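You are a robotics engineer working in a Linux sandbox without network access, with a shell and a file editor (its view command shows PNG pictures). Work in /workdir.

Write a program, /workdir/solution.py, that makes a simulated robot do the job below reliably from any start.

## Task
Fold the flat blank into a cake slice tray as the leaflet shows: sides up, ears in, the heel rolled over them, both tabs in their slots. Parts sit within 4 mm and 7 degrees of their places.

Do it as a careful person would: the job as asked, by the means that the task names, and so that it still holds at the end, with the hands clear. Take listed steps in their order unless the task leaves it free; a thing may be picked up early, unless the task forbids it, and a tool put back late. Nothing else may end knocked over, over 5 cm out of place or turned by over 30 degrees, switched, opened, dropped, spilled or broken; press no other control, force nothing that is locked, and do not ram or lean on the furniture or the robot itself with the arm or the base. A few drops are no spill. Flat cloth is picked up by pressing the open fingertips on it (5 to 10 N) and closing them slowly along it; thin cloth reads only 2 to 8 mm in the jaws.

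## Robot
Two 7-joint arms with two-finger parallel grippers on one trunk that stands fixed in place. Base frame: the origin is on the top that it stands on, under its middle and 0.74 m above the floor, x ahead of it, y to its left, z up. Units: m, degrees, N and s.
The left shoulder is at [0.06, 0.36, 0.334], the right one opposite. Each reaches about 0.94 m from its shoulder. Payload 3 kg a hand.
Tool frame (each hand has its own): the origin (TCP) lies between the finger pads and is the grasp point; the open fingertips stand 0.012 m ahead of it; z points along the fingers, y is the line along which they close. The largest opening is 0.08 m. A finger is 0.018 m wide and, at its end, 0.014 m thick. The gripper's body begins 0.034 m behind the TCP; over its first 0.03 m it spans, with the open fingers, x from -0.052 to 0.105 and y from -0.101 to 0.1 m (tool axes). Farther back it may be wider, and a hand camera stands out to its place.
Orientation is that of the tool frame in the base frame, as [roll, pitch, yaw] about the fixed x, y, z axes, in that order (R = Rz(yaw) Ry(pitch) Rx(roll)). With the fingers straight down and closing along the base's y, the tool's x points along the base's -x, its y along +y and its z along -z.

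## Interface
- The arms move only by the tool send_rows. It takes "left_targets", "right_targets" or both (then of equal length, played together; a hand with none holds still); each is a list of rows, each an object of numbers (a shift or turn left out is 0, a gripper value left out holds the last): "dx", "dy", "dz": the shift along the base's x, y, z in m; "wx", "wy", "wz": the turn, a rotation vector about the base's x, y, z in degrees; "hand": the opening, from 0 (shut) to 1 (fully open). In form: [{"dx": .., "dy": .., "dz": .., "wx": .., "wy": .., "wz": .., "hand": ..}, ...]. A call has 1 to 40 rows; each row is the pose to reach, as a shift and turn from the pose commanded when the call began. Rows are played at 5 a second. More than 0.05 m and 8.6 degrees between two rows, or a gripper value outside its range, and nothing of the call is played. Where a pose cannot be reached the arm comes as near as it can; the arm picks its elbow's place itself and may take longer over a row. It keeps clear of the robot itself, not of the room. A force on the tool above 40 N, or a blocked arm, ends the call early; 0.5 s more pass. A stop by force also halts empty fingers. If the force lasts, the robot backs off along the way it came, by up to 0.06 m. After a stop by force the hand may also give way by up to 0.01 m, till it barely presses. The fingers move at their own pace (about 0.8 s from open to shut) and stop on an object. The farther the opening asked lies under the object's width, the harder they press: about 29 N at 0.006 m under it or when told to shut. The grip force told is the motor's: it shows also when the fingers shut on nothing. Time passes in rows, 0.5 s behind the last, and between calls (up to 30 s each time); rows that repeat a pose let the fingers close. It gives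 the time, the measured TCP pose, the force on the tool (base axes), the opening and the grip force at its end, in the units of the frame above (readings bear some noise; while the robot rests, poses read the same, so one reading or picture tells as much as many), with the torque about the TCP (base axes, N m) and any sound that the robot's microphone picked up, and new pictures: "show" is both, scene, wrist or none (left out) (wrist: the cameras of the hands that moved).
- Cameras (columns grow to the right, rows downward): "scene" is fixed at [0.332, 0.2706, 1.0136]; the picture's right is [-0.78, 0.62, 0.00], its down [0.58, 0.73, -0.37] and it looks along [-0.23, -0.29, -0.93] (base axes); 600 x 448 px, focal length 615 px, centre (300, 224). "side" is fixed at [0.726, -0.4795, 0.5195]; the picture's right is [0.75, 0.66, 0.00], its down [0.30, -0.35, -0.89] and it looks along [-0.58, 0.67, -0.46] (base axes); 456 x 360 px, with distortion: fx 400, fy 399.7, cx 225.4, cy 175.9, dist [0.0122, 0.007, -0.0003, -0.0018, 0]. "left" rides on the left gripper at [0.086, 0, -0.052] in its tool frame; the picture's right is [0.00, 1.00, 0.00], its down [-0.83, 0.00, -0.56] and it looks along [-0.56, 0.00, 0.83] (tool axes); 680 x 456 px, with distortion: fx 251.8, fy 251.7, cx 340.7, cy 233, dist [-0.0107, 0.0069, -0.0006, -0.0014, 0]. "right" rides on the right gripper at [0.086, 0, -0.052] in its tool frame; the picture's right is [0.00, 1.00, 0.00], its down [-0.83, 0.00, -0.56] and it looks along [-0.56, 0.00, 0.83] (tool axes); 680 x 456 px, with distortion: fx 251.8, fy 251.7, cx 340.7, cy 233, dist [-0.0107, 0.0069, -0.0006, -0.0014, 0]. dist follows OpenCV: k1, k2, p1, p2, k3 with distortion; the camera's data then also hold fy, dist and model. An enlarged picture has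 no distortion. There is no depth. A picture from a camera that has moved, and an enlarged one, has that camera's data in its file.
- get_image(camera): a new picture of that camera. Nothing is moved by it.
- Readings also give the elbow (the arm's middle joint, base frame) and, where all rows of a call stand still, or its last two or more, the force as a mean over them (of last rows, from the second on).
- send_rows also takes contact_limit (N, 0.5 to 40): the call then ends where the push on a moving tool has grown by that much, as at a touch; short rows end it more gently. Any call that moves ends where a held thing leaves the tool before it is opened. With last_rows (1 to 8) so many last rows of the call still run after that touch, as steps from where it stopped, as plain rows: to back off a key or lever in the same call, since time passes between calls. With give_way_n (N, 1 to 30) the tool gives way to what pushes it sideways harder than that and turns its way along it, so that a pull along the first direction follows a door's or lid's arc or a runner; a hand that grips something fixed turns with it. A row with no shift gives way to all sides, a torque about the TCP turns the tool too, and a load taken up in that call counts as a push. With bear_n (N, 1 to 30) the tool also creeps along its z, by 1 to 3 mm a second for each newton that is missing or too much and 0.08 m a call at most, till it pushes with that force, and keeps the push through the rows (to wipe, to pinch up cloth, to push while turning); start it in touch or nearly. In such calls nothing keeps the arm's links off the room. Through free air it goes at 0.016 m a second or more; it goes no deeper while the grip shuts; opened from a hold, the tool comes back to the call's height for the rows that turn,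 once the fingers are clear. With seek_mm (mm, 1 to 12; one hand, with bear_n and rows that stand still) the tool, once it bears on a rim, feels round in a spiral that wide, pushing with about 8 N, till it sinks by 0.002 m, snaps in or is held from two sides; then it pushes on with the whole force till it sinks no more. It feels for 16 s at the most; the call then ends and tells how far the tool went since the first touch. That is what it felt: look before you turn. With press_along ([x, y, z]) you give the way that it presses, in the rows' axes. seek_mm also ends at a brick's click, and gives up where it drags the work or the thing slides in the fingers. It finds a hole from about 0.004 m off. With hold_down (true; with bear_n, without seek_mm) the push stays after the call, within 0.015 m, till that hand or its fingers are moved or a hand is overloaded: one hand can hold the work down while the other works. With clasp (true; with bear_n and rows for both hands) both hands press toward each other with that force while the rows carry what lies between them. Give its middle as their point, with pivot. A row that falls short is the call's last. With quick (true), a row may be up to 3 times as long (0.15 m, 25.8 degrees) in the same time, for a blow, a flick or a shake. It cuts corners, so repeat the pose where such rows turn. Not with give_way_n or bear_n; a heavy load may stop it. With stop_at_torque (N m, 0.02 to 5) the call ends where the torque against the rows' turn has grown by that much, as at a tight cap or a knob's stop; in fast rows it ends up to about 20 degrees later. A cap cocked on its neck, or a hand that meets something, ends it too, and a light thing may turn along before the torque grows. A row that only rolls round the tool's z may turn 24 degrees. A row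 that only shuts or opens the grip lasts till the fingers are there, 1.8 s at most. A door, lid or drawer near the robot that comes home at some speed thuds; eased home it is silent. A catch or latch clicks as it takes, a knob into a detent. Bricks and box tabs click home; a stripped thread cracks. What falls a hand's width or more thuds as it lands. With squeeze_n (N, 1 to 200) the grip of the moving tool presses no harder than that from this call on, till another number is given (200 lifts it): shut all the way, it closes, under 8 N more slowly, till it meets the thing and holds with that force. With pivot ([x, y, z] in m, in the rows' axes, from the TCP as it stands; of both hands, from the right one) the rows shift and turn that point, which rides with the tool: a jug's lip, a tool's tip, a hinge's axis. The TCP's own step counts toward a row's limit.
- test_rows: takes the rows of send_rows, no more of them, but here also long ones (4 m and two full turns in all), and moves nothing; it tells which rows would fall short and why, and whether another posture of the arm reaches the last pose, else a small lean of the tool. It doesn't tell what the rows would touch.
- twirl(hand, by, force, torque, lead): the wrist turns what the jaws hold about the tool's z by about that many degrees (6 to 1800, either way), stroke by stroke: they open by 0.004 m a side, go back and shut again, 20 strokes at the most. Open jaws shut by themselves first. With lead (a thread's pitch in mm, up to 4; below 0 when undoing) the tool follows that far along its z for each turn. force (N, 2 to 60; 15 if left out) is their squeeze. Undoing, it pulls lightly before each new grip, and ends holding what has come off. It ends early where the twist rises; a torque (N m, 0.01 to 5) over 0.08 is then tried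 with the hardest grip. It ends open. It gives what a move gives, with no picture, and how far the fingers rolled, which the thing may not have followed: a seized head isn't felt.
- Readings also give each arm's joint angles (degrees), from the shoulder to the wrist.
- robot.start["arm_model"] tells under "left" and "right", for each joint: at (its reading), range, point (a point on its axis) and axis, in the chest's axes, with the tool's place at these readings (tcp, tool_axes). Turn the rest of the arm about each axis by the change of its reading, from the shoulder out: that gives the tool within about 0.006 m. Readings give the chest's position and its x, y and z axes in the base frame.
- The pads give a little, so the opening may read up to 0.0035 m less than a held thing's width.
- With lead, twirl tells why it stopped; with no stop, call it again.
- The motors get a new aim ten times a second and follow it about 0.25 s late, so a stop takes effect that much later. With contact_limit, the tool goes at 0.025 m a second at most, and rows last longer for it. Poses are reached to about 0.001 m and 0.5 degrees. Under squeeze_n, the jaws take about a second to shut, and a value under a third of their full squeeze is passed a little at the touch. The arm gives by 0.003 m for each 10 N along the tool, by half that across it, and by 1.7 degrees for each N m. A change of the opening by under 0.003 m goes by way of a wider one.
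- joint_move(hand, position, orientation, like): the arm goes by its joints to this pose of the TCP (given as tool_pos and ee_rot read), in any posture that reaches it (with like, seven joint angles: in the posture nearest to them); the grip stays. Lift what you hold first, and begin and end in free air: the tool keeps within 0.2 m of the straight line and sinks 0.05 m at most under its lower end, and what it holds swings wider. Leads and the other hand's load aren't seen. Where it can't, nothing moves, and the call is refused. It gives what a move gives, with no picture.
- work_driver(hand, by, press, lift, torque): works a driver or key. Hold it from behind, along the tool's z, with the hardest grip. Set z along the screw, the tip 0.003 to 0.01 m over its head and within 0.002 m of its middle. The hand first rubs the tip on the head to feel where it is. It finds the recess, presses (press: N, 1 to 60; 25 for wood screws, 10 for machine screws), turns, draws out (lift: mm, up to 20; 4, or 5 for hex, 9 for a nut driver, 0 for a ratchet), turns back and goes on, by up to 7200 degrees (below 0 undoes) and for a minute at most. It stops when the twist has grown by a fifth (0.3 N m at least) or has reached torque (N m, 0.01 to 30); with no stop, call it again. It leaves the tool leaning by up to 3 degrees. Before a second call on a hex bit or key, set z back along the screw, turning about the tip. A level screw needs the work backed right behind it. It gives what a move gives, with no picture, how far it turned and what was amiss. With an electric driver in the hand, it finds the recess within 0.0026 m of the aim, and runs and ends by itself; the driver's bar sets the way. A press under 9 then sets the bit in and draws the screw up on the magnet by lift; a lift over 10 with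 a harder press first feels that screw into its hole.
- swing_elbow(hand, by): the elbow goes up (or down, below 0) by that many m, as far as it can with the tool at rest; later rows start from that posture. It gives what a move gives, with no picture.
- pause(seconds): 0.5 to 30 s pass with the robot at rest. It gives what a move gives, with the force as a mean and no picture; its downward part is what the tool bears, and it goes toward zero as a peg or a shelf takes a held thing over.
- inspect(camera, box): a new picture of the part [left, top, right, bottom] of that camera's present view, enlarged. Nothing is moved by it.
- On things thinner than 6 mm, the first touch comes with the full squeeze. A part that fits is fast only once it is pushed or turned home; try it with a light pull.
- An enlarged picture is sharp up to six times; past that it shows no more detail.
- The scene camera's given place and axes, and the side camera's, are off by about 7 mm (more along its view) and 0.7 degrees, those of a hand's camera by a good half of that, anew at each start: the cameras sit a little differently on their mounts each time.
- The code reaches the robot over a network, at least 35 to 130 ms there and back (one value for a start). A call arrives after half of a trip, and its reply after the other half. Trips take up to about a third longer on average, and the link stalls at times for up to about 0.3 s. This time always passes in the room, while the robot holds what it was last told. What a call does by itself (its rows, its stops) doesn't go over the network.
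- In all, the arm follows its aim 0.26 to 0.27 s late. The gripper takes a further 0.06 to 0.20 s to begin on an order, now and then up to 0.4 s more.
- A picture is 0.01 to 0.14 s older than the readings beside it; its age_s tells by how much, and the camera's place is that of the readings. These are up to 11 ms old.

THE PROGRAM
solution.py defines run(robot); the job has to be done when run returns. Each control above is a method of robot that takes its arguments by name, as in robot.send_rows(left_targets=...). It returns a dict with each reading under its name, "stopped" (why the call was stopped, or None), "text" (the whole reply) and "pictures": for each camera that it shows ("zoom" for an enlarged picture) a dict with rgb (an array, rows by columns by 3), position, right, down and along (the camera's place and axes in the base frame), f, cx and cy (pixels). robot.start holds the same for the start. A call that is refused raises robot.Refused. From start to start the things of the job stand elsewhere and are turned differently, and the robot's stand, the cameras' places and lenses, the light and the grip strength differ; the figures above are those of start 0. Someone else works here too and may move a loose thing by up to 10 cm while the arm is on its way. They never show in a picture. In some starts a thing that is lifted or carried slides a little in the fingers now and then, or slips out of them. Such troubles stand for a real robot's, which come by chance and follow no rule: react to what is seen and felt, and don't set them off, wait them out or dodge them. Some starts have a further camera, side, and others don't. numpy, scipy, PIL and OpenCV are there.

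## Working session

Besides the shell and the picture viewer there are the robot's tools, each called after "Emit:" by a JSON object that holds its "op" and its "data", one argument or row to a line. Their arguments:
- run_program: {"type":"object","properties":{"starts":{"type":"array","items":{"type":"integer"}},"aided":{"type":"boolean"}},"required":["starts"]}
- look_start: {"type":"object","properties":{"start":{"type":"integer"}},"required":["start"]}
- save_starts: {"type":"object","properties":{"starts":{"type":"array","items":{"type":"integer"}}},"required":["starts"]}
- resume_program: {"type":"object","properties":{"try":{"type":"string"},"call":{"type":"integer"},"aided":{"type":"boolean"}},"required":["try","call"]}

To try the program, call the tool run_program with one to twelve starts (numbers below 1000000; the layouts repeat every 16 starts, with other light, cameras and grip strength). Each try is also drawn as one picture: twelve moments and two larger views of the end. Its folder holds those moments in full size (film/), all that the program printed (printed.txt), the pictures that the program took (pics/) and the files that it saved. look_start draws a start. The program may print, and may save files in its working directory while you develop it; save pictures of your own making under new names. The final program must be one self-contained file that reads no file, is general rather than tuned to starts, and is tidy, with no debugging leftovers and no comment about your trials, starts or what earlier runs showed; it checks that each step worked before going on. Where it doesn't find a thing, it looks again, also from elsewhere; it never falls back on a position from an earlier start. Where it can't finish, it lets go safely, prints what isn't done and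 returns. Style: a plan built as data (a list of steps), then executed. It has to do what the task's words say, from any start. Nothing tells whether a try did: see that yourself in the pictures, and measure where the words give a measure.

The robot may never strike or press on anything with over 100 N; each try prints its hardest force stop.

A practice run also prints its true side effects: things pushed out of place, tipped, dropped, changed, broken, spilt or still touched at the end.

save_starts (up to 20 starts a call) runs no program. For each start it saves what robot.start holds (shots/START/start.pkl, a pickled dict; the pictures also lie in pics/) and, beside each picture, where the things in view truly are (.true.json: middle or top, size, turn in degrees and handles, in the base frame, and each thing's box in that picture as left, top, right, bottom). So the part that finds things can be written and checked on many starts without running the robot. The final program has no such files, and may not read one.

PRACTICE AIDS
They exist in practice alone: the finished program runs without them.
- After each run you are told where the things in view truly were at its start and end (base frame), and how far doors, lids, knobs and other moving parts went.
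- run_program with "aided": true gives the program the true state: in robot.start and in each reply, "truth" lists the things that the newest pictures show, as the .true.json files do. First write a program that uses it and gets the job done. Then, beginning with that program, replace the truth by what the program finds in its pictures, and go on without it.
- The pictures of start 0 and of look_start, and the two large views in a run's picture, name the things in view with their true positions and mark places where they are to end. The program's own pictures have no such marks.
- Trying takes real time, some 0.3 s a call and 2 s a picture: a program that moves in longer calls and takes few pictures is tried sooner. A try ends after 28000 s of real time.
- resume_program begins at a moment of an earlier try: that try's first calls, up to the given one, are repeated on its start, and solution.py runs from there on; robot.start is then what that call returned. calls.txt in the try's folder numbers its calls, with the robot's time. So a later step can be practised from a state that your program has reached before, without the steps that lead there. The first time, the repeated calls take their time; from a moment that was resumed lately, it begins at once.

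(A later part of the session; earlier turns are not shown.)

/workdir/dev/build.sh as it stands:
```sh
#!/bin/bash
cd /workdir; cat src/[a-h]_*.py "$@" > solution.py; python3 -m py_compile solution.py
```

```bash
cd /workdir; cat dev/xp.sh; cat dev/x4.py; cat dev/dbg.py; cat dev/c.sh dev/l.sh
```

```text
#!/bin/bash
# xp.sh RUN STATECALL X.py: experiment(job) from a saved state, with the readings of the resumed call
cd /workdir; f=$(ls runs/$1*/state_$(printf %03d $2).txt | head -1)
printf "\n_CODE = '%s'\ndef run(robot):\n    job, at = _resume(robot, _CODE); job.rig.now.update({k: v for k, v in robot.start.items() if k != 'pictures'}); _S['ang'] = 1; _S['n'] = ${4:-$2}; experiment(job)\n" "$(cat $f)" > /tmp/res.py
dev/build.sh dev/dbg.py $3 /tmp/res.py; echo $f
def see(job, tag):
    h = job.setup.heel; job.rig.view(h); B, f, tilt = _true(); E = np.linalg.inv(job.card.frame) @ B
    a = np.radians(np.cumsum(f[4:])); e = np.array([.0605, .0045, .059]); u, z = -(e * np.cos(a)).sum(), (e * np.sin(a)).sum()
    print(f'see {tag}:', f.round(1), f'tab u {u*1000:.1f} z {z*1000:.1f}', 'heel', (E[:2, 3] * 1000).round(1), f'yaw {yaw_of(E):.0f} tilt {tilt} clicks {job.rig.clicks}')
def experiment(job):
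    rig, heel, facing = job.rig, job.setup.heel, job.setup.facing; _S['ang'] = 0
    see(job, 'rolled')
    rocking = [job.card.frame @ heel_pinch(facing, lean) for lean in (-3, -3, -3, -1.5, 0, 1.5, 3, 4, 2, 0, -1.5, -3)]
    rig.go(heel, job.card.frame @ heel_pinch(facing, -3, .004), step=.01); see(job, 'astride')
    for squeeze in (16, 16, 16, 22, 30):
        rig.play(heel, rocking, 0, jolts=1, squeeze_n=squeeze); see(job, 'rocked')
        if rig.gap(heel) < .0075: break
    for k in range(1, 9):
        rig.play(heel, [shifted(rocking[0], -.001 * k * Z)] * 2, 0, jolts=1, squeeze_n=12); see(job, f'down {k}')
        if rig.clicks >= 2: break
    rig.jaws(heel, .03, squeeze_n=200); see(job, 'opened')
    rig.lift(heel, .075); see(job, 'lifted')


# ---- dev
import time as _t
np.set_printoptions(precision=3, suppress=True, linewidth=200)
_S = dict(n=0, truth={}, t0=_t.time(), job=None, verbose=1)
_print = print
def print(*a):
    with open('log.txt', 'a') as f: _print(*a, file=f)
    if not str(a[0]).startswith(('[', '  ', '==')): _print(f"[{_S['n']}]", *a)
_call = Rig.call
def _short(n): return ''.join(w[0] for w in n[17:].split()).upper()
def _dcall(self, control, **a):
    try: r = _call(self, control, **a)
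    except Trouble as t:
        print('REFUSED', t, {h: np.degrees(self.joints(h)).round().astype(int).tolist() for h in HANDS}, a.get('hand'), np.round(a.get('like', 0)).tolist(), np.round(a.get('position', 0), 3)); raise
    _S['n'] += 1
    for t in r.get('truth') or []:
        o = _S['truth'].get(t['name'])
        if t['name'] == 'leaflet' and abs(t['centre'][1]) > .5: continue
        if o and t['name'] == 'leaflet' and (o['centre'] != t['centre'] or o['yaw'] != t['yaw']): print(f"[{_S['n']}] LEAFLET MOVED", o['centre'], t['centre'], t['yaw'])
        _S['truth'][t['name']] = t
    if control == 'get_image' and _S.get('ang') and _true(): print('   true', np.nan_to_num(_true()[1], nan=-99).round(1))
    hand = a.get('hand') or next((h for h in HANDS if h + '_targets' in a), None)
    if hand and (_S['verbose'] or r['stopped']):
        B = _S['job'].card.frame; M = np.linalg.inv(B) @ self.pose(hand); p = (M[:3, 3] + TIP * M[:3, 2]) * 1000; F = B[:3, :3].T @ self.force(hand)
        s = f"  [{_S['n']}] {control[:4]} {hand[0]} n{len(a.get(hand + '_targets', []))}{' bear' if 'bear_n' in a else ''} p {p[0]:.1f} {p[1]:.1f} {p[2]:.1f} F {F[0]:.1f} {F[1]:.1f} {F[2]:.1f} g {self.gap(hand) * 1000:.1f}/{self.now[hand + '_grip_force']:.0f}"
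        if control == 'joint_move': s += f" q {np.degrees(self.joints(hand)).round().astype(int).tolist()} dq {np.abs(np.degrees(self.joints(hand)) - a['like']).max():.0f}"
        extra = [l for l in r['text'].split('\n') if l.strip() and not l.startswith(('left_', 'right_', 'time', 'chest', 'right joints', 'left joints', 'head pan', 'stops so far', 'stopped in'))]
        print(s + (f" STOP {r['stopped']}" if r['stopped'] else '') + (f' TEXT {extra}' if extra else ''))
    return r
Rig.call = _dcall
def _true():
    T = _S['truth']; t = T.get('cake slice blank')
    if not t: return None
    B = flat(*t['centre'][:2], t['yaw'] + 90) @ pose([-.0875, 0, 0])
    return B, np.array([T.get('cake slice blank ' + f, {}).get('now', np.nan) for f in FOLDS]), t['tilt']
_fit = fit
def fit(views, card, doubt, *a, **k):
    c, left, ag, cells = _fit(views, card, doubt, *a, **k); tr = _true()
    s = f"[{_S['n']}] fit {c.state[0]:.4f} {c.state[1]:.4f} {c.state[2]:.1f} moved {(np.linalg.inv(card.frame) @ c.frame)[:2, 3] * 1000} {c.state[2] - card.state[2]:.1f} folds {c.folds.round().astype(int)} agree {ag:.2f} {cells} stray {stray(views, c):.2f} doubt {left[0] * 1000:.1f} {left[1] * 1000:.1f} {left[2]:.1f}"
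    if tr:
        E = np.linalg.inv(tr[0] @ pose([.0875, 0, 0])) @ c.frame @ pose([.0875, 0, 0]); s += f" | err {E[0, 3] * 1000:.1f} {E[1, 3] * 1000:.1f} {yaw_of(E):.1f} true {np.nan_to_num(tr[1], nan=-99).round().astype(int)}" + (f' tilt {tr[2]}' if tr[2] else '')
    print(s.replace('  ', ' ').replace('  ', ' '))
    if len(a) > 2: print('   mounts', {n: (m * [1000, 1000, 1000, 1, 1, 1]).round(2).tolist() for n, m in _S['job'].rig.mounts.items()})
    return c, left, ag, cells
_WAYS = {'L': SIDE_WAYS[1], 'R': SIDE_WAYS[-1], 'ears': EARS_WAYS, 'heel': HEEL_WAYS}
def _wn(ways): return next(k for k, w in _WAYS.items() if w is ways)
_best = best_setup
def best_setup(room, card, ways, following, frames, *a):
    s = _best(room, card, ways, following, frames, *a)
    print(f"[{_S['n']}] setup {_wn(ways)} of {len(frames)}:", s and f"ease {s.ease * 1000:.0f} merit {s.merit * 1000:.0f} {s.frame[:2, 3]} {yaw_of(s.frame):.0f} tip {s.tip} {s.facing} way {ways[1].index(s.way)} " + str([np.degrees(q).round().astype(int).tolist() for q in s.postures.values()]), f"t {_t.time() - _S['t0']:.0f}")
    return s
_leaf = find_leaflet
def find_leaflet(views):
    T, s = _leaf(views); print(f"[{_S['n']}] leaflet {T[:2, 3]} {yaw_of(T):.0f} score {s:.2f}"); return T, s
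_fc = find_card
def find_card(views, card, *a):
    p, s = _fc(views, card, *a); print(f"[{_S['n']}] find_card {p} score {s:.2f}"); return p, s
_leg = Job.leg
def _dleg(self, frames, ways):
    r = _leg(self, frames, ways)
    if not r: print("  no leg"); return r
    print(f"[{_S['n']}] leg {r[0]} way {ways.index(r[1])}/{len(ways)} steps {len(r[3])}/{len(frames)} to {r[3][-1][:2, 3]} {yaw_of(r[3][-1]):.0f} q {np.degrees(r[2][0]).round().astype(int).tolist()}"); return r
Job.leg = _dleg
_sc = Job.scout
def _dsc(self):
    r = _sc(self); print(f"[{_S['n']}] scout {self.room.sides}"); return r
Job.scout = _dsc
_init = Job.__init__
def _dinit(self, robot):
    _S['job'] = self; _init(self, robot)
Job.__init__ = _dinit
_rec = Job.recover
def _drec(self, t):
    try: return _rec(self, t)
    except Trouble: raise
    except Exception:
        import traceback; print('CRASH', traceback.format_exc()); raise
Job.recover = _drec

import pickle as _p, base64 as _b
def _wrap(i, name, step):
    def f(job, *a):
        print(f"== [{_S['n']}] {name} t {_t.time() - _S['t0']:.0f}"); _S['ang'] = i >= 7
        su = job.setup and dict(vars(job.setup), ways=_wn(job.setup.ways), way=job.setup.ways[1].index(job.setup.way))
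        st = dict(at=i, n=_S['n'], state=job.card.state, loose=job.loose, gripping=job.gripping, setup=su, leaflet=job.room.leaflet, table=job.room.table,
                  mounts=job.rig.mounts, clicks=job.rig.clicks, at_work=job.at_work, now={k: v for k, v in job.rig.now.items() if k not in ('pictures', 'truth', 'text')})
        open(f"state_{_S['n']:03d}.txt", 'w').write(_b.b64encode(_p.dumps(st)).decode())
        try: return step(job, *a)
        except Trouble: raise
        except Exception:
            import traceback; print('CRASH', traceback.format_exc()); raise
    return f
PLAN = [(n, _wrap(i, n, s), a, b) for i, (n, s, a, b) in enumerate(PLAN)]
def _resume(robot, code):
    st = _p.loads(_b.b64decode(code))
    class R:
        start = dict(st['now'], pictures=dict.fromkeys(st['mounts']))
        def __getattr__(self, k): return getattr(robot, k)
    job = Job(R()); job.card.state[:] = st['state']; job.loose = st['loose']; job.gripping = st['gripping']; job.room.leaflet = st['leaflet']; job.room.table = st['table']; job.rig.mounts = st['mounts']; job.rig.clicks = st['clicks']; job.at_work = st.get('at_work', job.at_work)
    if st['setup']:
        job.setup = Setup.__new__(Setup); w = _WAYS[st['setup']['ways']]; vars(job.setup).update(st['setup'], ways=w, way=w[1][st['setup']['way']])
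    _S['n'] = st['n']; return job, st['at']
def where(job, tag='', cam=None):
    job.rig.view(cam or 'scene'); B, f, tilt = _true(); E = np.linalg.inv(job.card.frame) @ B
    print(f'where {tag}: heel', (E[:2, 3] * 1000).round(1), 'tip', ((E @ [.175, 0, 0, 1])[:2] * 1000 - [175, 0]).round(1), f'yaw {yaw_of(E):.0f}', np.nan_to_num(f, nan=-99).round(), 'tilt', tilt)
c () 
{ 
    grep -v "^   true" runs/$1/log.txt | awk -v a=$2 -v b=$3 '{match($0,/\[[0-9]+\]/); n=substr($0,RSTART+1,RLENGTH-2)+0; if(n>=a&&n<=b)print}' | cut -c1-${4:-175}
}
cd /workdir; c "$@"
#!/bin/bash
# l.sh RUN: the log without the moves
grep -v "^  \[\|^   true\|^   mounts" /workdir/runs/$1*/log.txt | grep -v " fit " | cut -c1-${2:-170}
```

```bash
cd /workdir; cat src/c_card.py src/d_vision.py
```

```text
# ---------------------------------------------------------------- the card

LENGTH, HALF, WALL, THICK = .175, .056, .06, .002
SLANT = np.degrees(np.arctan2(HALF, LENGTH))
FLAP = .124                                         # from the heel crease to the ends of the tabs
FOLDS = ('left side', 'right side', 'left ear', 'right ear', 'heel wall', 'wall top', 'inner wall')
FOLDED = np.array([90, 90, 90 + SLANT, 90 + SLANT, 90, 90, 90])


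def side_frame(k):
    """At the heel's left (k = 1) or right corner: x along the side's crease to the tip, k times y outward."""
    return flat(0, k * HALF, -k * SLANT)


def cut_panels():
    """The panels of the flat blank: outline, the panel it hangs on, and its crease (a point, an axis)."""
    def outline(points, T=np.eye(4), k=1):
        return moved(T, np.c_[points, np.full(len(points), THICK / 2)] * [1, k, 1])

    def mirrored(*points):
        return outline(list(points) + [(u, -v) for u, v in points[::-1]])

    side = [(.002, 0), (.1837, 0), (.1835, .062), (.002, .0612)]
    ear = [(.002, .0032), (.002, .0597), (-.0274, .0577), (-.0452, .0477), (-.0452, .0032)]
    corner = {k: moved(side_frame(k), np.array([[.002, k * .0012, 0]]))[0, :2] for k in (1, -1)}
    panels = [(outline([(0, HALF), (LENGTH, 0), (0, -HALF)]), None, None, None)]
    panels += [(outline(side, side_frame(k), k), 0, corner[k], k * side_frame(k)[:3, 0]) for k in (1, -1)]
    panels += [(outline(ear, side_frame(k), k), i, corner[k], side_frame(k)[:3, 1]) for i, k in ((1, 1), (2, -1))]
    panels += [(mirrored((0, .0572), (-.0605, .0572)), 0, [0, 0], Y),
               (mirrored((-.0605, .053), (-.065, .053)), 5, [-WALL, 0], Y),
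               (mirrored((-.065, .0527), (-FLAP, .0342)), 6, [-.065, 0], Y)]
    return panels


def rim(outline, spacing):
    """Points round a flat convex outline, and at each the direction that points out of it."""
    points, outward = [], []
    for a, b in zip(outline, np.roll(outline, -1, axis=0)):
        n = int(np.linalg.norm(b - a) / spacing)
        out = unit(np.cross(b - a, np.cross(b - a, outline.mean(axis=0) - a)))
        points += [a + (b - a) * (i + .5) / n for i in range(n)]
        outward += [out] * n
    return np.reshape(points, (-1, 3)), np.reshape(outward, (-1, 3))


PANELS = cut_panels()
FACES = np.outer([.5, -.5], THICK * Z)


class Card:
    """The card's place (x, y, yaw) and the angles of its folds."""

    def __init__(self, place, folds=(0,) * 7):
        self.state = np.r_[place, folds].astype(float)

    @property
    def frame(self):
        return flat(*self.state[:3])

    @property
    def folds(self):
        return self.state[3:]

    def put(self, T):
        self.state[:3] = T[0, 3], T[1, 3], yaw_of(T)

    def panels(self, T=None):
        """The pose of each panel."""
        poses = [self.frame if T is None else T]
        for (_, parent, point, axis), angle in zip(PANELS[1:], self.folds):
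            poses.append(poses[parent] @ about(np.r_[point, THICK / 2], axis, angle))
        return np.array(poses)

    def rims(self, spacing):
        """Points round the panels, but not on flat creases, and their outward directions, in the blank's frame."""
        parts = [(T, *rim(panel[0], spacing)) for T, panel in zip(self.panels(np.eye(4)), PANELS)]
        P, out = np.vstack([moved(T, P) for T, P, _ in parts]), np.vstack([N @ T[:3, :3].T for T, _, N in parts])
        between = P[None] - P[:, None]
        facing = (out @ out.T < -.9) & (np.abs((between * out[:, None]).sum(-1)) < .012)
        free = ~(facing & (np.linalg.norm(between, axis=-1) < spacing)).any(axis=1)
        return P[free], out[free]

    def dots(self):
        """The card's rims and corners as small spheres, in the blank's frame; what stands up is given more room."""
        P = np.vstack([self.rims(.03)[0]] + [moved(T, panel[0]) for T, panel in zip(self.panels(np.eye(4))[1:], PANELS[1:])])
        return np.c_[P, np.minimum(P[:, 2], .04) / 5]


# ---------------------------------------------------------------- seeing

def green_level(hue):
    """The hue of the green top under this camera's colour cast: the highest common one, if it stands out from the greys."""
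    counts, bins = np.histogram(hue, np.arange(-.5, .7, .005))
    common = bins[find_peaks(gaussian_filter1d(counts / hue.size, 2), prominence=.001)[0]]
    return np.median(hue[hue > common[-1] - .055]) if np.ptp(common) > .08 else common[-1] + .125


class View:
    """A picture, with a map of where it shows the green top; mount is the error of its camera's given place."""

    def __init__(self, picture, mount):
        self.picture, self.mount = picture, mount
        self.camera = pose(picture['position'], np.array([picture[k] for k in ('right', 'down', 'along')]).T)
        self.rgb = np.asarray(picture['rgb'], np.float32)
        r, g, _ = cv2.split(cv2.GaussianBlur(self.rgb, (0, 0), 1))
        hue = (g - r) / (g + r + 20)
        self.green = np.clip((hue - green_level(hue)) / .07 + 1.45, 0, 1).astype(np.float32)

    def adrift(self):
        """The same view with a mount of its own, which a fit may change."""
        view = copy.copy(self)
        view.mount = self.mount.copy()
        return view

    def project(self, P, mount=None):
        """Pixels of the points P; far outside the picture for points that it can't show."""
        mount, p = self.mount if mount is None else mount, self.picture
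        C = self.camera @ pose(mount[:3], Rotation.from_rotvec(mount[3:], degrees=True).as_matrix())
        d = (P - C[:3, 3]) @ C[:3, :3]
        x, y = (d[..., i] / np.maximum(d[..., 2], 1e-4) for i in (0, 1))
        k1, k2, p1, p2, k3 = p['dist'] if p.get('dist') is not None else np.zeros(5)
        r, a, b = np.minimum(x * x + y * y, 3.5), np.clip(x, -2, 2), np.clip(y, -2, 2)
        x, y = x * k + 2 * p1 * a * b + p2 * (r + 2 * a * a), y * k + p1 * (r + 2 * b * b) + 2 * p2 * a * b
        return np.stack([p['cx'] - .5 + p['f'] * x, p['cy'] - .5 + (p.get('fy') or p['f']) * y], axis=-1)

    def shows(self, px, border=0):
        return ((px > border) & (px < np.array(self.green.shape[::-1]) - 1 - border)).all(axis=-1)

    def green_at(self, P):
        """1 where the points P lie on green, 0 where on something else, NaN outside the picture."""
        px = self.project(P)
        shown = self.shows(px)
        i = np.where(shown[..., None], px + .5, 0).astype(int)
        return np.where(shown, self.green[i[..., 1], i[..., 0]], np.nan)

    def cover(self, card):
        """What the card covers of this picture, at four times its size."""
        mask = np.zeros(np.multiply(self.green.shape, 4), np.uint8)
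        for T, (outline, *_) in zip(card.panels(), PANELS):
            corners = self.project(moved(T, np.vstack([np.r_[outline, rim(outline, .02)[0]] + f for f in FACES])))
            corners = corners[np.abs(corners).max(axis=1) < 6000]
            if len(corners):
                cv2.fillConvexPoly(mask, cv2.convexHull(np.int32(corners * 4 + 2)), 1)
        return mask

    def silhouette(self, card):
        """Points of the card that lie on its outline in this picture: panel, place in the flat blank, outward normal."""
        mask, found = self.cover(card), []
        for i, (T, (outline, *_)) in enumerate(zip(card.panels(), PANELS)):
            P, out = rim(outline, .004)
            for f in FACES:
                px = self.project(moved(T, P + f))
                along = self.project(moved(T, P + f + 1e-4 * np.cross(out, Z))) - px
                normal = along[:, ::-1] * [1, -1] / (np.linalg.norm(along, axis=1, keepdims=True) + 1e-9)
                found += [np.c_[np.full(len(P), i), P + f, px, sign * normal] for sign in (1, -1)]
        found = np.vstack(found)
        found = found[self.shows(found[:, 4:6], 8)]
        for step, covered in ((.6, 0), (2.5, 0), (5, 0), (-1, 1)):
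            i = np.int32((found[:, 4:6] + step * found[:, 6:]) * 4 + 2)
            found = found[mask[i[:, 1], i[:, 0]] == covered]
        return found[:, 0].astype(int), found[:, 1:4], found[:, 6:]

    def edges(self, px, normal, reach):
        """From each pixel along its normal, the nearest step from something else out to green: how far, or NaN."""
        def sample(image, offsets):
            at = (px[:, None] + offsets[..., None] * normal[:, None]).astype(np.float32)
            return cv2.remap(image, at[..., 0], at[..., 1], cv2.INTER_LINEAR, borderMode=cv2.BORDER_REPLICATE)

        steps = np.arange(-reach - 2, reach + 2.1, .5)
        g = sample(self.green, steps)
        rising = (g[:, 4:-5] < .5) & (g[:, 5:-4] >= .5) & (g[:, :-9] < .3) & (g[:, 9:] > .7)
        rough = steps[4:-5][np.where(rising, np.abs(steps[4:-5]), np.inf).argmin(axis=1)] + .25
        colour = sample(self.rgb, rough[:, None] + np.arange(-2.5, 2.6, .5))
        change = colour[:, -1] - colour[:, 0]
        share = ((colour - colour[:, :1]) @ change[..., None])[..., 0] / ((change ** 2).sum(-1)[:, None] + 1e-6)
        fine = rough + 2.75 - .5 * np.clip(share, 0, 1).sum(axis=1)
        return np.where(rising.any(axis=1), np.where(np.abs(fine - rough) < 1.2, fine, rough), np.nan)


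def search(views, rims, places, width):
    """Of the places (x, y, yaw), where a thing with these rims best shows against the green: place and score."""
    P, out = rims

    def scores(places, width):
        c, s = np.cos(np.radians(places[:, 2:])), np.sin(np.radians(places[:, 2:]))
        sides = [np.stack(np.broadcast_arrays(places[:, :1] + c * Q[:, 0] - s * Q[:, 1],
                                              places[:, 1:2] + s * Q[:, 0] + c * Q[:, 1], Q[:, 2]), axis=-1)
                 for Q in (P - width * out, P + width * out)]
        inside, outside = (np.array([view.green_at(Q) for view in views]) for Q in sides)
        return np.nan_to_num(outside * (1 - inside)).max(axis=0).mean(axis=1) - np.nan_to_num(inside).max(axis=0).mean(axis=1)

    rough = np.concatenate([scores(part, width) for part in np.array_split(places, len(places) // 3000 + 1)])
    near = grid(np.linspace(-1, 1, 7) * width, np.linspace(-1, 1, 7) * width, np.linspace(-4, 4, 7))
    places = (places[np.argsort(-rough)[:30], None] + near).reshape(-1, 3)
    fine = (scores(places, width) + scores(places, width / 2) + scores(places, width / 4) / 2) / 2.5
    return places[fine.argmax()], fine.max()


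def fit(views, card, doubt, mounts, play, reaches=(14, 7, 3, 2)):
    """Fits the card's state and the listed mounts to the outlines in the views; doubt and play: how far they may be off.

    Gives the card, what doubt is left, and the outline that agrees: its length in m and the patches of picture that it crosses.
    """
    guess, scale = np.r_[(card.state, *mounts)], np.r_[doubt, np.tile(np.repeat(play, 3), len(mounts))]
    x = np.zeros(len(guess))

    def unpack(x):
        state = guess + x * scale
        return Card(state[:3], state[3:10]), {id(m): part for m, part in zip(mounts, state[10:].reshape(-1, 6))}

    def pixels(view, poses, fitted, panel, P):
        return view.project(moved(poses[panel], P[:, None])[:, 0], fitted.get(id(view.mount)))

    def misses(x):
        card, fitted = unpack(x)
        poses = card.panels()
        return np.concatenate([((pixels(view, poses, fitted, panel, P) - aim) * normal).sum(axis=1)
                               for view, panel, P, normal, aim in matches])

    for reach in reaches:
        card, matches = unpack(x)[0], []
        for view in views:
            panel, P, normal = view.silhouette(card)
            if len(P):
                px = pixels(view, card.panels(), {}, panel, P)
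                off = view.edges(px, normal, reach)
                matches.append((view, *(a[~np.isnan(off)] for a in (panel, P, normal, px + off[:, None] * normal))))
        if not matches:
            return card, np.array(doubt), 0, 0
        for _ in range(4):
            miss = misses(x)
            J = np.column_stack([(misses(x + step) - miss) / 1e-3 for step in 1e-3 * np.eye(len(x))])
            weight = .3 / (1 + (miss / (reach / 3)) ** 2)
            stiffness = J.T @ (weight[:, None] * J) + np.eye(len(x))
            x = x - np.linalg.solve(stiffness, J.T @ (weight * miss) + x)
        for mount in mounts:
            mount[:] = unpack(x)[1][id(mount)]
    patches = np.vstack([np.c_[np.full(len(match[4]), i), match[4] // 12] for i, match in enumerate(matches)])[np.abs(misses(x)) < 1.5]
    left = np.sqrt(np.diag(np.linalg.inv(stiffness))) * scale
    return unpack(x)[0], left[:10], .004 * len(patches), len(np.unique(patches, axis=0))


def stray(views, card):
    """The share of a band just inside the card's outline where the views show green instead."""
    green = []
    for view in views:
        depth = cv2.distanceTransform(view.cover(card)[2::4, 2::4].copy(), cv2.DIST_L2, 3)
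        inset = max(3.5, .003 * view.picture['f'] / view.camera[2, 3])
        green += list(view.green[(depth > inset) & (depth < 2 * inset)] > .85)
    return np.mean(green) if green else 1


def find_card(views, card, nearby=False):
    """Searches each view for the card, folded as it is believed to be, nearby or anywhere: the best place and its score."""
    P, out = card.rims(.03)
    middle = P.mean(axis=0) * [1, 1, 0]
    places = grid(np.arange(-.08, .45, .014), np.arange(-.35, .35, .014), np.arange(0, 360, 6))
    if nearby:
        near = np.linspace(-.06, .06, 13)
        places = grid(near, near, np.arange(-28, 29, 4)) + np.r_[moved(card.frame, middle[None])[0, :2], card.state[2]]
    place, score = max((search([view], (P - middle, out), places, .012) for view in views), key=lambda found: found[1])
    T = flat(*place) @ pose(-middle)
    return np.array([T[0, 3], T[1, 3], place[2]]), score


def find_leaflet(views):
    """The pose of the middle of the leaflet's front edge, x pointing behind it, and how well it shows."""
    half, _, _, lean = Room.LEAFLET
    up = np.array([np.sin(lean), 0, np.cos(lean)])
    P = np.array([y * Y for y in np.linspace(.02 - half, half - .02, 16)] +
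                 [k * half * Y + h * up for k in (1, -1) for h in np.linspace(.02, .06, 8)])
    out = np.array([-X] * 16 + [Y] * 8 + [-Y] * 8)
    places = np.r_[grid(np.arange(.2, .6, .016), np.arange(-.35, .35, .016), np.arange(-32, 33, 4)),
                   grid(np.arange(-.3, -.03, .016), np.arange(-.35, .35, .016), np.arange(148, 213, 4))]
    place, score = search(views, (P, out), places, .016)
    return flat(*place), score
```

```bash
cd /workdir; cat dev/ed.py; ls runs/075_start127/ runs | tail -50; dev/c.sh 075_start127 228 300 200 | awk '!/ fit /||!s[$1]++'
```

```text
def sub(f,a,b):
    f='/workdir/src/'+next(n for n in __import__('os').listdir('/workdir/src') if n.startswith(f) and n.endswith('.py'))
    s=open(f).read(); assert s.count(a)==1,(f,a,s.count(a)); open(f,'w').write(s.replace(a,b))
def cut(f,a,b,new):
    f='/workdir/src/'+next(n for n in __import__('os').listdir('/workdir/src') if n.startswith(f) and n.endswith('.py'))
    s=open(f).read(); i=s.index(a); j=s.index(b,i+1) if b else len(s); open(f,'w').write(s[:i]+new+s[j:])
069_start2
070_start14
070_start15
070_start2
070_start37
071_start17
071_start21
071_start24
071_start30
074_start103
074_start105
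074_start132
074_start138
075_start101
075_start107
075_start108
075_start113
075_start114
075_start115
075_start125
075_start126
075_start127
075_start128
075_start130
075_start134
076_start127
077_start127

runs/075_start127/:
calls.txt
film
film.png
log.txt
pics
printed.txt
solution.py
state_000.txt
state_003.txt
state_023.txt
state_086.txt
state_132.txt
state_177.txt
state_187.txt
state_254.txt
state_256.txt
state_284.txt
state_320.txt
state_358.txt
state_389.txt
state_420.txt
  [228] send r n1 p 164.4 0.6 9.2 F -2.7 -0.3 7.7 g 44.0/0
  [229] send r n1 p 164.6 0.6 9.0 F 0.3 2.1 17.7 g 44.0/1
[231] fit 0.2269 -0.1222 -68.4 moved [-6.339 0.553] 0.5 folds [65 64 89 94 0 0 0] agree 0.73 91 stray 0.00 doubt 0.2 0.3 0.1 | err -0.9 1.6 0.6 true [65 65 87 87 0 0 0]
  [232] send l n4 p -142.3 11.1 74.7 F -0.1 0.4 0.3 g 0.0/22
  [233] send l n3 p -143.7 13.9 8.0 F 0.2 -0.3 -0.3 g 0.0/23
  [234] send l n3 p -142.7 11.9 1.6 F -1.2 0.4 0.3 g 0.0/23
  [235] send l n1 p -142.6 12.0 1.7 F 1.1 0.1 0.5 g 0.0/22
  [236] send l n1 p -142.8 10.9 0.8 F 1.1 0.3 -0.4 g 0.0/22
  [237] send l n6 bear p -137.3 11.4 0.2 F -5.4 0.2 0.7 g 0.0/23
  [238] send l n22 bear p -132.0 11.2 29.3 F -2.9 -0.3 0.7 g 0.0/23
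  [239] send l n22 bear p -110.8 10.9 53.7 F -3.0 -0.2 0.1 g 0.0/23
  [240] send l n4 p -121.9 11.0 57.1 F -0.7 0.3 -0.2 g 0.0/23
  [241] send l n4 p -146.7 11.6 49.8 F 0.5 -0.2 0.8 g 0.0/23
[243] fit 0.2265 -0.1224 -69.0 moved [ 0.084 -0.411] -0.6 folds [65 64 89 94 0 12 6] agree 0.39 70 stray 0.00 doubt 0.3 0.5 0.3 | err -0.8 0.3 0.0 true [65 65 87 87 0 13 5]
  [244] send l n4 p -142.7 13.9 6.0 F 0.0 0.3 -0.7 g 0.0/23
  [245] send l n40 p -49.4 -1.0 79.7 F -0.6 0.2 0.2 g 13.7/0
  [246] send l n23 p -11.4 -0.5 57.5 F -0.6 -0.1 3.2 g 70.4/1
  [247] send r n1 p 171.3 -0.4 17.6 F 0.7 -1.0 0.2 g 44.0/0
  [248] send r n5 p 171.3 0.5 18.1 F -0.2 -0.3 0.5 g 12.5/10
  [249] send r n5 p 171.4 0.6 18.1 F 1.3 0.0 -0.9 g 16.1/1
  [250] send r n1 p 170.6 -0.2 15.6 F 0.5 0.5 1.6 g 16.1/1
  [251] send r n1 p 170.3 0.0 14.1 F -2.1 2.1 10.9 g 15.9/1
  [252] send r n1 p 170.4 -0.2 14.0 F 3.0 2.9 20.5 g 15.9/1
[254] fit 0.2258 -0.1216 -68.1 moved [-1.059 -0.37 ] 0.8 folds [ 88 88 106 106 64 81 19] agree 0.57 77 stray 0.00 doubt 0.2 0.4 0.1 | err -1.0 0.8 0.9 true [ 89 87 105 104 64 84 15]
== [254] roll the heel over the ears t 1208
  [255] send l n1 p -10.7 -0.4 56.3 F -0.8 -1.2 1.2 g 70.2/0
  [256] send l n21 p 7.1 0.1 31.0 F 3.1 -0.9 -0.8 g 16.8/2
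== [256] press the tabs into their slots t 1219
  [257] send l n1 p 5.1 0.4 33.1 F 10.3 -1.2 -1.5 g 17.6/5
  [258] send l n12 p -0.8 -0.2 34.7 F 4.0 -0.7 1.5 g 6.6/13
  [259] send l n5 p 0.2 -0.6 34.8 F 2.2 0.4 -0.6 g 30.5/1
  [260] send l n2 p -1.7 -0.1 73.5 F 0.6 0.2 -0.7 g 30.1/0
  [261] send l n1 p 3.2 0.6 72.8 F 0.2 0.2 0.6 g 0.0/21
  [262] send l n1 p 2.4 -0.5 65.1 F 0.9 1.4 2.2 g 0.0/22
  [263] send l n1 p 3.1 -0.3 64.2 F 0.3 1.0 4.0 g 0.0/21
  [264] send l n1 p 3.1 -0.3 63.9 F 1.4 -0.1 6.3 g 0.0/21
  [265] send l n1 p 3.1 -0.4 63.8 F 0.6 -0.0 7.4 g 0.0/21
  [266] send l n1 p 3.3 -0.4 63.5 F 1.2 -0.2 9.7 g 0.0/21
  [267] send l n1 p 3.9 -0.4 63.0 F 1.3 1.3 11.2 g 0.0/21
  [268] send l n1 p 4.2 -0.3 62.7 F 2.2 2.8 12.8 g 0.0/22
  [269] send l n1 p 4.3 -0.3 62.6 F 2.1 0.4 14.2 g 0.0/22
  [270] send l n1 p 4.3 -0.3 62.3 F 3.8 -0.1 17.4 g 0.0/22
  [271] send l n1 p 3.2 -0.5 63.7 F 2.2 0.2 5.3 g 0.0/21
  [272] send l n1 p 2.4 -0.5 64.4 F -1.6 0.9 1.6 g 0.0/22
  [273] send l n1 p 2.3 -0.5 74.3 F 0.7 -0.6 -1.4 g 0.0/21
  [274] send l n5 p 2.3 -0.7 74.3 F -0.1 -0.4 -0.1 g 40.2/0
  [275] send l n5 p 3.4 -0.3 52.8 F -1.8 1.1 4.5 g 45.5/1 STOP stopped in row 5 (left hand): the force on the tool passed its limit at 48 N (the readings are from after the stop); the commanded pose i
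  [276] send l n1 p 3.7 -0.4 54.5 F -0.7 0.6 1.5 g 41.6/0
  [277] send l n4 p 3.2 -0.8 138.7 F 0.2 0.1 -0.5 g 41.5/0
  [278] send r n1 p 171.0 -2.8 15.2 F 0.1 0.5 -0.2 g 16.1/1
  [279] send r n5 p 171.0 -2.8 15.3 F 0.2 -0.5 0.5 g 80.1/0
  [280] send r n1 p 170.8 -2.9 19.7 F 0.6 -0.4 -0.5 g 80.1/0
  [281] send r n2 p 206.7 -2.8 18.8 F 0.1 -1.0 -0.2 g 80.1/0
  [282] send r n3 p 206.1 -3.8 89.9 F 0.4 0.3 1.0 g 80.1/0
[284] fit 0.2242 -0.1176 -68.6 moved [-4.329 0.022] -0.5 folds [59 57 88 87 90 90 90] agree 1.09 113 stray 0.00 doubt 0.4 0.3 0.1 | err -0.5 1.4 0.4 true [58 59 88 87 48 60 25]
== [284] raise the heel wall t 1258
[286] leaflet [-0.081  0.023] 179 score 0.67
[286] setup heel of 1: ease 10 merit 1 [ 0.224 -0.118] -69 tip right 90 way 0 [[76, 15, -73, 156, -143, -24, 37], [-22, 52, 89, 146, -66, 59, -42]] t 1263
[286] setup heel of 30133: ease 10 merit 1 [ 0.224 -0.118] -69 tip right 90 way 0 [[76, 15, -73, 156, -143, -24, 37], [-22, 52, 89, 146, -66, 59, -42]] t 1306
[286] setup heel of 1: ease 10 merit 1 [ 0.224 -0.118] -69 tip right 90 way 0 [[76, 15, -73, 156, -143, -24, 37], [-22, 52, 89, 146, -66, 59, -42]] t 1306
  [287] join l n0 p -54.6 170.0 177.3 F -0.8 -0.2 0.6 g 41.5/0 q [1, 15, 59, 130, -41, 65, -44] dq 1
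  [288] join l n0 p -135.0 271.1 330.2 F -0.8 -0.3 -0.7 g 41.5/0 q [4, -15, 43, 132, -30, 73, -35] dq 1
  [289] join l n0 p -187.5 293.4 391.7 F 0.2 -0.3 -0.6 g 41.5/0 q [3, -26, 36, 133, -22, 76, -30] dq 1
  [290] join l n0 p -380.2 339.0 457.5 F 0.7 0.5 0.5 g 41.5/0 q [0, -40, 0, 135, 0, 85, 0] dq 0
  [291] join r n0 p 199.9 0.5 89.8 F 0.3 -0.2 -0.3 g 80.1/0 q [76, 15, -74, 156, -142, -24, 36] dq 1
  [292] join l n0 p -248.0 319.0 303.7 F 0.9 -0.0 0.2 g 41.5/0 q [-6, -20, 38, 140, -20, 73, 1] dq 0
  [293] join l n0 p -179.8 206.0 117.6 F 0.4 -0.1 0.0 g 41.5/0 q [-12, 15, 62, 142, -43, 66, -21] dq 2
  [294] join l n0 p -79.5 -0.6 140.3 F 0.2 -0.1 -0.1 g 41.5/0 q [-22, 50, 89, 146, -65, 57, -43] dq 2
[296] fit 0.2247 -0.1173 -68.7 moved [0.057 1.123] -0.2 folds [59 57 86 87 47 49 34] agree 1.15 111 stray 0.00 doubt 0.3 0.3 0.1 | err -0.5 1.8 0.3 true [58 59 88 87 48 60 25]
  [297] send r n4 p 199.4 -1.5 19.3 F -0.3 0.1 0.1 g 80.1/0
  [298] send r n5 p 165.9 1.0 18.9 F -1.1 -0.0 0.6 g 80.1/0
  [299] send r n5 p 166.1 0.5 19.1 F -0.4 -0.4 1.4 g 17.0/8
  [300] send r n5 p 166.2 0.4 19.1 F 0.1 -0.6 0.7 g 44.1/0
```

```bash
cd /workdir; cat runs/077*/log.txt | cut -c1-200; cat dev/x3.py; cat runs/076*/log.txt | grep see | cut -c1-200
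```

```text
see rolled: [ 88.8  87.1 107.    nan  90.2 102.3  60.4] tab u 22.0 z 3.1 heel [1.  0.5] yaw -1 tilt 0 clicks 0
  [258] send l n1 p 5.4 0.1 33.1 F 9.4 1.0 -1.8 g 17.7/5
see astride: [ 88.8  87.1 107.    nan  90.1 101.3  61.7] tab u 21.7 z 3.2 heel [-0.3 -0.1] yaw -1 tilt 0 clicks 0
  [260] send l n12 p -0.2 0.1 34.6 F 6.3 -0.7 -0.4 g 6.2/15
see rocked: [ 88.2  87.3 107.    nan  90.5  74.2 106.2] tab u 3.9 z 2.7 heel [-2.6 -0.2] yaw -1 tilt 1 clicks 0
  [262] send l n2 p -0.1 -0.3 33.0 F 2.2 -0.9 3.6 g 6.8/12
see down 1: [ 88.2  87.3 107.    nan  90.5  75.  105.4] tab u 4.0 z 2.6 heel [-2.6 -0.2] yaw -1 tilt 0 clicks 0
  [264] send l n2 p 0.6 0.2 32.8 F 0.7 -0.5 6.8 g 6.7/12
see down 2: [ 88.2  87.3 107.3   nan  90.9  76.2 104.2] tab u 4.0 z 2.5 heel [-1.6 -0.6] yaw -1 tilt 0 clicks 0
  [266] send l n2 p 1.2 0.2 32.0 F -2.4 1.7 12.4 g 6.8/13
see down 3: [ 88.2  87.2 107.4   nan  90.9  85.   95.5] tab u 4.0 z 1.8 heel [-1.6 -0.6] yaw -1 tilt 0 clicks 0
  [268] send l n2 p 1.3 0.1 31.6 F -1.9 1.9 16.5 g 6.7/12 TEXT ['heard: click, click']
see down 4: [ 88.2  87.2 107.4   nan  90.9  87.1  93.4] tab u 4.0 z 1.7 heel [-1.6 -0.6] yaw -1 tilt 0 clicks 2
  [270] send l n5 p 1.2 0.1 31.6 F 0.8 0.1 -0.3 g 29.5/0
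see opened: [ 88.2  87.2 106.9   nan  90.3  87.   92.3] tab u 5.2 z 1.7 heel [-0.3 -0.1] yaw -1 tilt 0 clicks 2
  [272] send l n2 p 1.2 -1.3 68.2 F -0.4 0.3 -0.3 g 29.5/0
see lifted: [ 88.2  87.2 107.    nan  90.3  87.   92.3] tab u 5.2 z 1.7 heel [-0.3 -0.1] yaw -1 tilt 0 clicks 2
def see(job, tag):
    h = job.setup.heel; job.rig.view(h); B, f, tilt = _true(); E = np.linalg.inv(job.card.frame) @ B
    a = np.radians(np.cumsum(f[4:])); e = np.array([.0605, .0045, .059]); u, z = -(e * np.cos(a)).sum(), (e * np.sin(a)).sum()
    print(f'see {tag}:', f.round(1), f'tab u {u*1000:.1f} z {z*1000:.1f}', 'heel', (E[:2, 3] * 1000).round(1), f'yaw {yaw_of(E):.0f} tilt {tilt} clicks {job.rig.clicks}')
def experiment(job):
    rig, heel, facing = job.rig, job.setup.heel, job.setup.facing; _S['ang'] = 0
    see(job, 'rolled')
    rocking = [job.card.frame @ heel_pinch(facing, lean) for lean in (-3, -3, -3, -1.5, 0, 1.5, 3, 4, 2, 0, -1.5, -3)]
    rig.go(heel, job.card.frame @ heel_pinch(facing, -3, .004), step=.01); see(job, 'astride')
    for squeeze in (16, 16, 16, 22, 30):
        rig.play(heel, rocking, 0, jolts=1, squeeze_n=squeeze); see(job, 'rocked')
        if rig.gap(heel) < .0075: break
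    rig.jaws(heel, .03, squeeze_n=200); see(job, 'opened')
    rig.lift(heel, .075); see(job, 'lifted')
    top = job.card.frame @ fingers(.0025, 0, WALL + .004, facing)
    rig.go(heel, shifted(top, .008 * Z), gap=0); rig.go(heel, top); see(job, 'top')
    for force in (9, 16):
        rig.press(heel, force, .008); see(job, 'pressed')
    rig.lift(heel, .075); see(job, 'lifted'); rig.jaws(heel, .04); rig.call('pause', seconds=2); see(job, 'lifted')
see rolled: [ 88.8  87.1 107.  106.9  90.2 102.3  60.4] tab u 22.0 z 3.1 heel [1.  0.5] yaw -1 tilt 0 clicks 0
see astride: [ 88.8  87.1 107.  106.8  90.1 101.3  61.7] tab u 21.7 z 3.2 heel [-0.3 -0.1] yaw -1 tilt 0 clicks 0
see rocked: [ 88.1  87.1 107.  107.   90.6  74.  106.4] tab u 3.9 z 2.7 heel [-3.5  0.1] yaw -1 tilt 1 clicks 0
see opened: [ 88.1  87.1 107.  106.9  90.4  82.9  96.4] tab u 5.2 z 2.0 heel [-1.3  0.3] yaw -1 tilt 0 clicks 0
see lifted: [ 88.1  87.1 107.  106.9  90.4  83.2  96.1] tab u 5.2 z 2.0 heel [-0.3 -0.1] yaw -1 tilt 0 clicks 0
see top: [ 88.1  87.1 107.  106.9  90.4  83.4  95.9] tab u 5.2 z 2.0 heel [-0.3 -0.1] yaw -1 tilt 0 clicks 0
see pressed: [ 88.1  87.1 107.4 107.1  91.   87.3  92. ] tab u 5.2 z 1.6 heel [-0.3 -0.1] yaw -1 tilt 0 clicks 2
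see pressed: [ 88.1  87.1 107.6 107.1  91.   87.3  92. ] tab u 5.2 z 1.6 heel [-0.3 -0.1] yaw -1 tilt 0 clicks 2
see lifted: [ 88.1  87.1 107.  106.9  90.3  87.3  92. ] tab u 5.2 z 1.7 heel [-0.3 -0.1] yaw -1 tilt 0 clicks 2
see lifted: [ 88.1  87.1 107.  106.9  90.3  87.3  92. ] tab u 5.2 z 1.7 heel [-0.3 -0.1] yaw -1 tilt 0 clicks 2
```

```bash
cd /workdir; grep -h "heard" runs/07[0-5]*/log.txt | sed 's/.*TEXT//' | sort | uniq -c; for r in runs/07[0-5]*; do echo -n "$r: "; awk '/press the tabs/{f=1} f&&/n12 /{printf "%s ", $(NF)} /take the hands/{f=0}' $r/log.txt; echo; done; cat src/a_geometry.py | sed -n 1,110p
```

```text
     22  ['heard: click, click']
runs/070_start14: 6.9/13 
runs/070_start15: 12.1/18 8.6/16 click'] 
runs/070_start2: 8.2/14 7.1/17 
runs/070_start37: 7.7/14 6.6/15 
runs/071_start17: 6.6/12 
runs/071_start21: 8.2/13 6.3/26 
runs/071_start24: 9.4/18 6.6/16 
runs/071_start30: 6.6/14 
runs/074_start103: 7.3/14 
runs/074_start105: 8.5/14 6.6/14 
runs/074_start132: 9.4/17 6.7/16 
runs/074_start138: 9.2/13 6.8/14 
runs/075_start101: 6.5/15 
runs/075_start107: 9.4/16 7.0/16 
runs/075_start108: 7.4/13 
runs/075_start113: 12.3/17 6.5/24 
runs/075_start114: 6.2/35 0.0/0 
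runs/075_start115: 7.6/11 6.7/14 
runs/075_start125: 10.6/18 6.6/17 
runs/075_start126: 6.1/16 
runs/075_start127: 6.6/13 
runs/075_start128: 6.7/11 
runs/075_start130: 10.6/16 6.4/16 
runs/075_start134: 7.7/15 6.4/15 
"""Folds the flat blank into a cake slice tray.

One hand holds the card down while the other lifts and creases each side. Then the tip hand pinches both
sides upright, and the heel hand turns the ears in, rolls the heel over them and presses the tabs home.
The blank's frame: origin in the middle of the heel crease, u toward the tip, v to the left, z up.
"""
import copy
import itertools
import re
from contextlib import suppress

import cv2
import numpy as np
from scipy.ndimage import gaussian_filter1d
from scipy.signal import find_peaks
from scipy.sparse import coo_matrix
from scipy.sparse.csgraph import dijkstra
from scipy.spatial.transform import Rotation

HANDS = ('left', 'right')
OTHER = {'left': 'right', 'right': 'left'}
X, Y, Z = np.eye(3)


class Trouble(Exception):
    """A step did not come out as it should; balked is the hand and the posture, if the robot would not go there."""

    def __init__(self, text, balked=None):
        super().__init__(text)
        self.balked = balked


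class Stopped(Trouble):
    """A move was stopped on its way."""


class NoWay(Trouble):
    """A move could not be begun."""


# ---------------------------------------------------------------- poses

def unit(v):
    return np.asarray(v, float) / np.linalg.norm(v)


def rot(axis, degrees):
    return Rotation.from_rotvec(unit(axis) * np.radians(degrees)).as_matrix()


def pose(p, R=np.eye(3)):
    T = np.eye(4)
    T[:3, :3], T[:3, 3] = R, p
    return T


def flat(x, y, yaw):
    """One pose on the table, or many."""
    T = np.zeros(np.shape(x) + (4, 4)) + np.eye(4)
    c, s = np.cos(np.radians(yaw)), np.sin(np.radians(yaw))
    T[..., 0, 0], T[..., 0, 1], T[..., 1, 0], T[..., 1, 1], T[..., 0, 3], T[..., 1, 3] = c, -s, s, c, x, y
    return T


def grid(*ranges):
    return np.stack(np.meshgrid(*ranges, indexing='ij'), axis=-1).reshape(-1, len(ranges))


def yaw_of(T):
    return np.degrees(np.arctan2(T[..., 1, 0], T[..., 0, 0]))


def about(point, axis, degrees):
    R = rot(axis, degrees)
    return pose(point - R @ point, R)


def shifted(T, d):
    return pose(d) @ T


def moved(T, points):
    """Points (n, 3) carried by one pose or by each of many."""
    return points @ np.swapaxes(T[..., :3, :3], -1, -2) + T[..., None, :3, 3]


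def turn_between(A, B):
    return Rotation.from_matrix(B[:3, :3] @ A[:3, :3].T).as_rotvec()


def distance(A, B):
    return np.linalg.norm(A[:3, 3] - B[:3, 3]), np.degrees(np.linalg.norm(turn_between(A, B)))


def dense(poses, step=.03, turn=8):
    """The straight way through the poses, in steps of at most that length and turn."""
    way = [poses[0]]
    for A, B in zip(poses, poses[1:]):
        d, a = distance(A, B)
        n = max(1, int(np.ceil(max(d / step, a / turn) - 1e-9)))
        way += [pose(A[:3, 3] + (B - A)[:3, 3] * i / n, Rotation.from_rotvec(turn_between(A, B) * i / n).as_matrix() @ A[:3, :3])
                for i in range(1, n + 1)]
    return way
```

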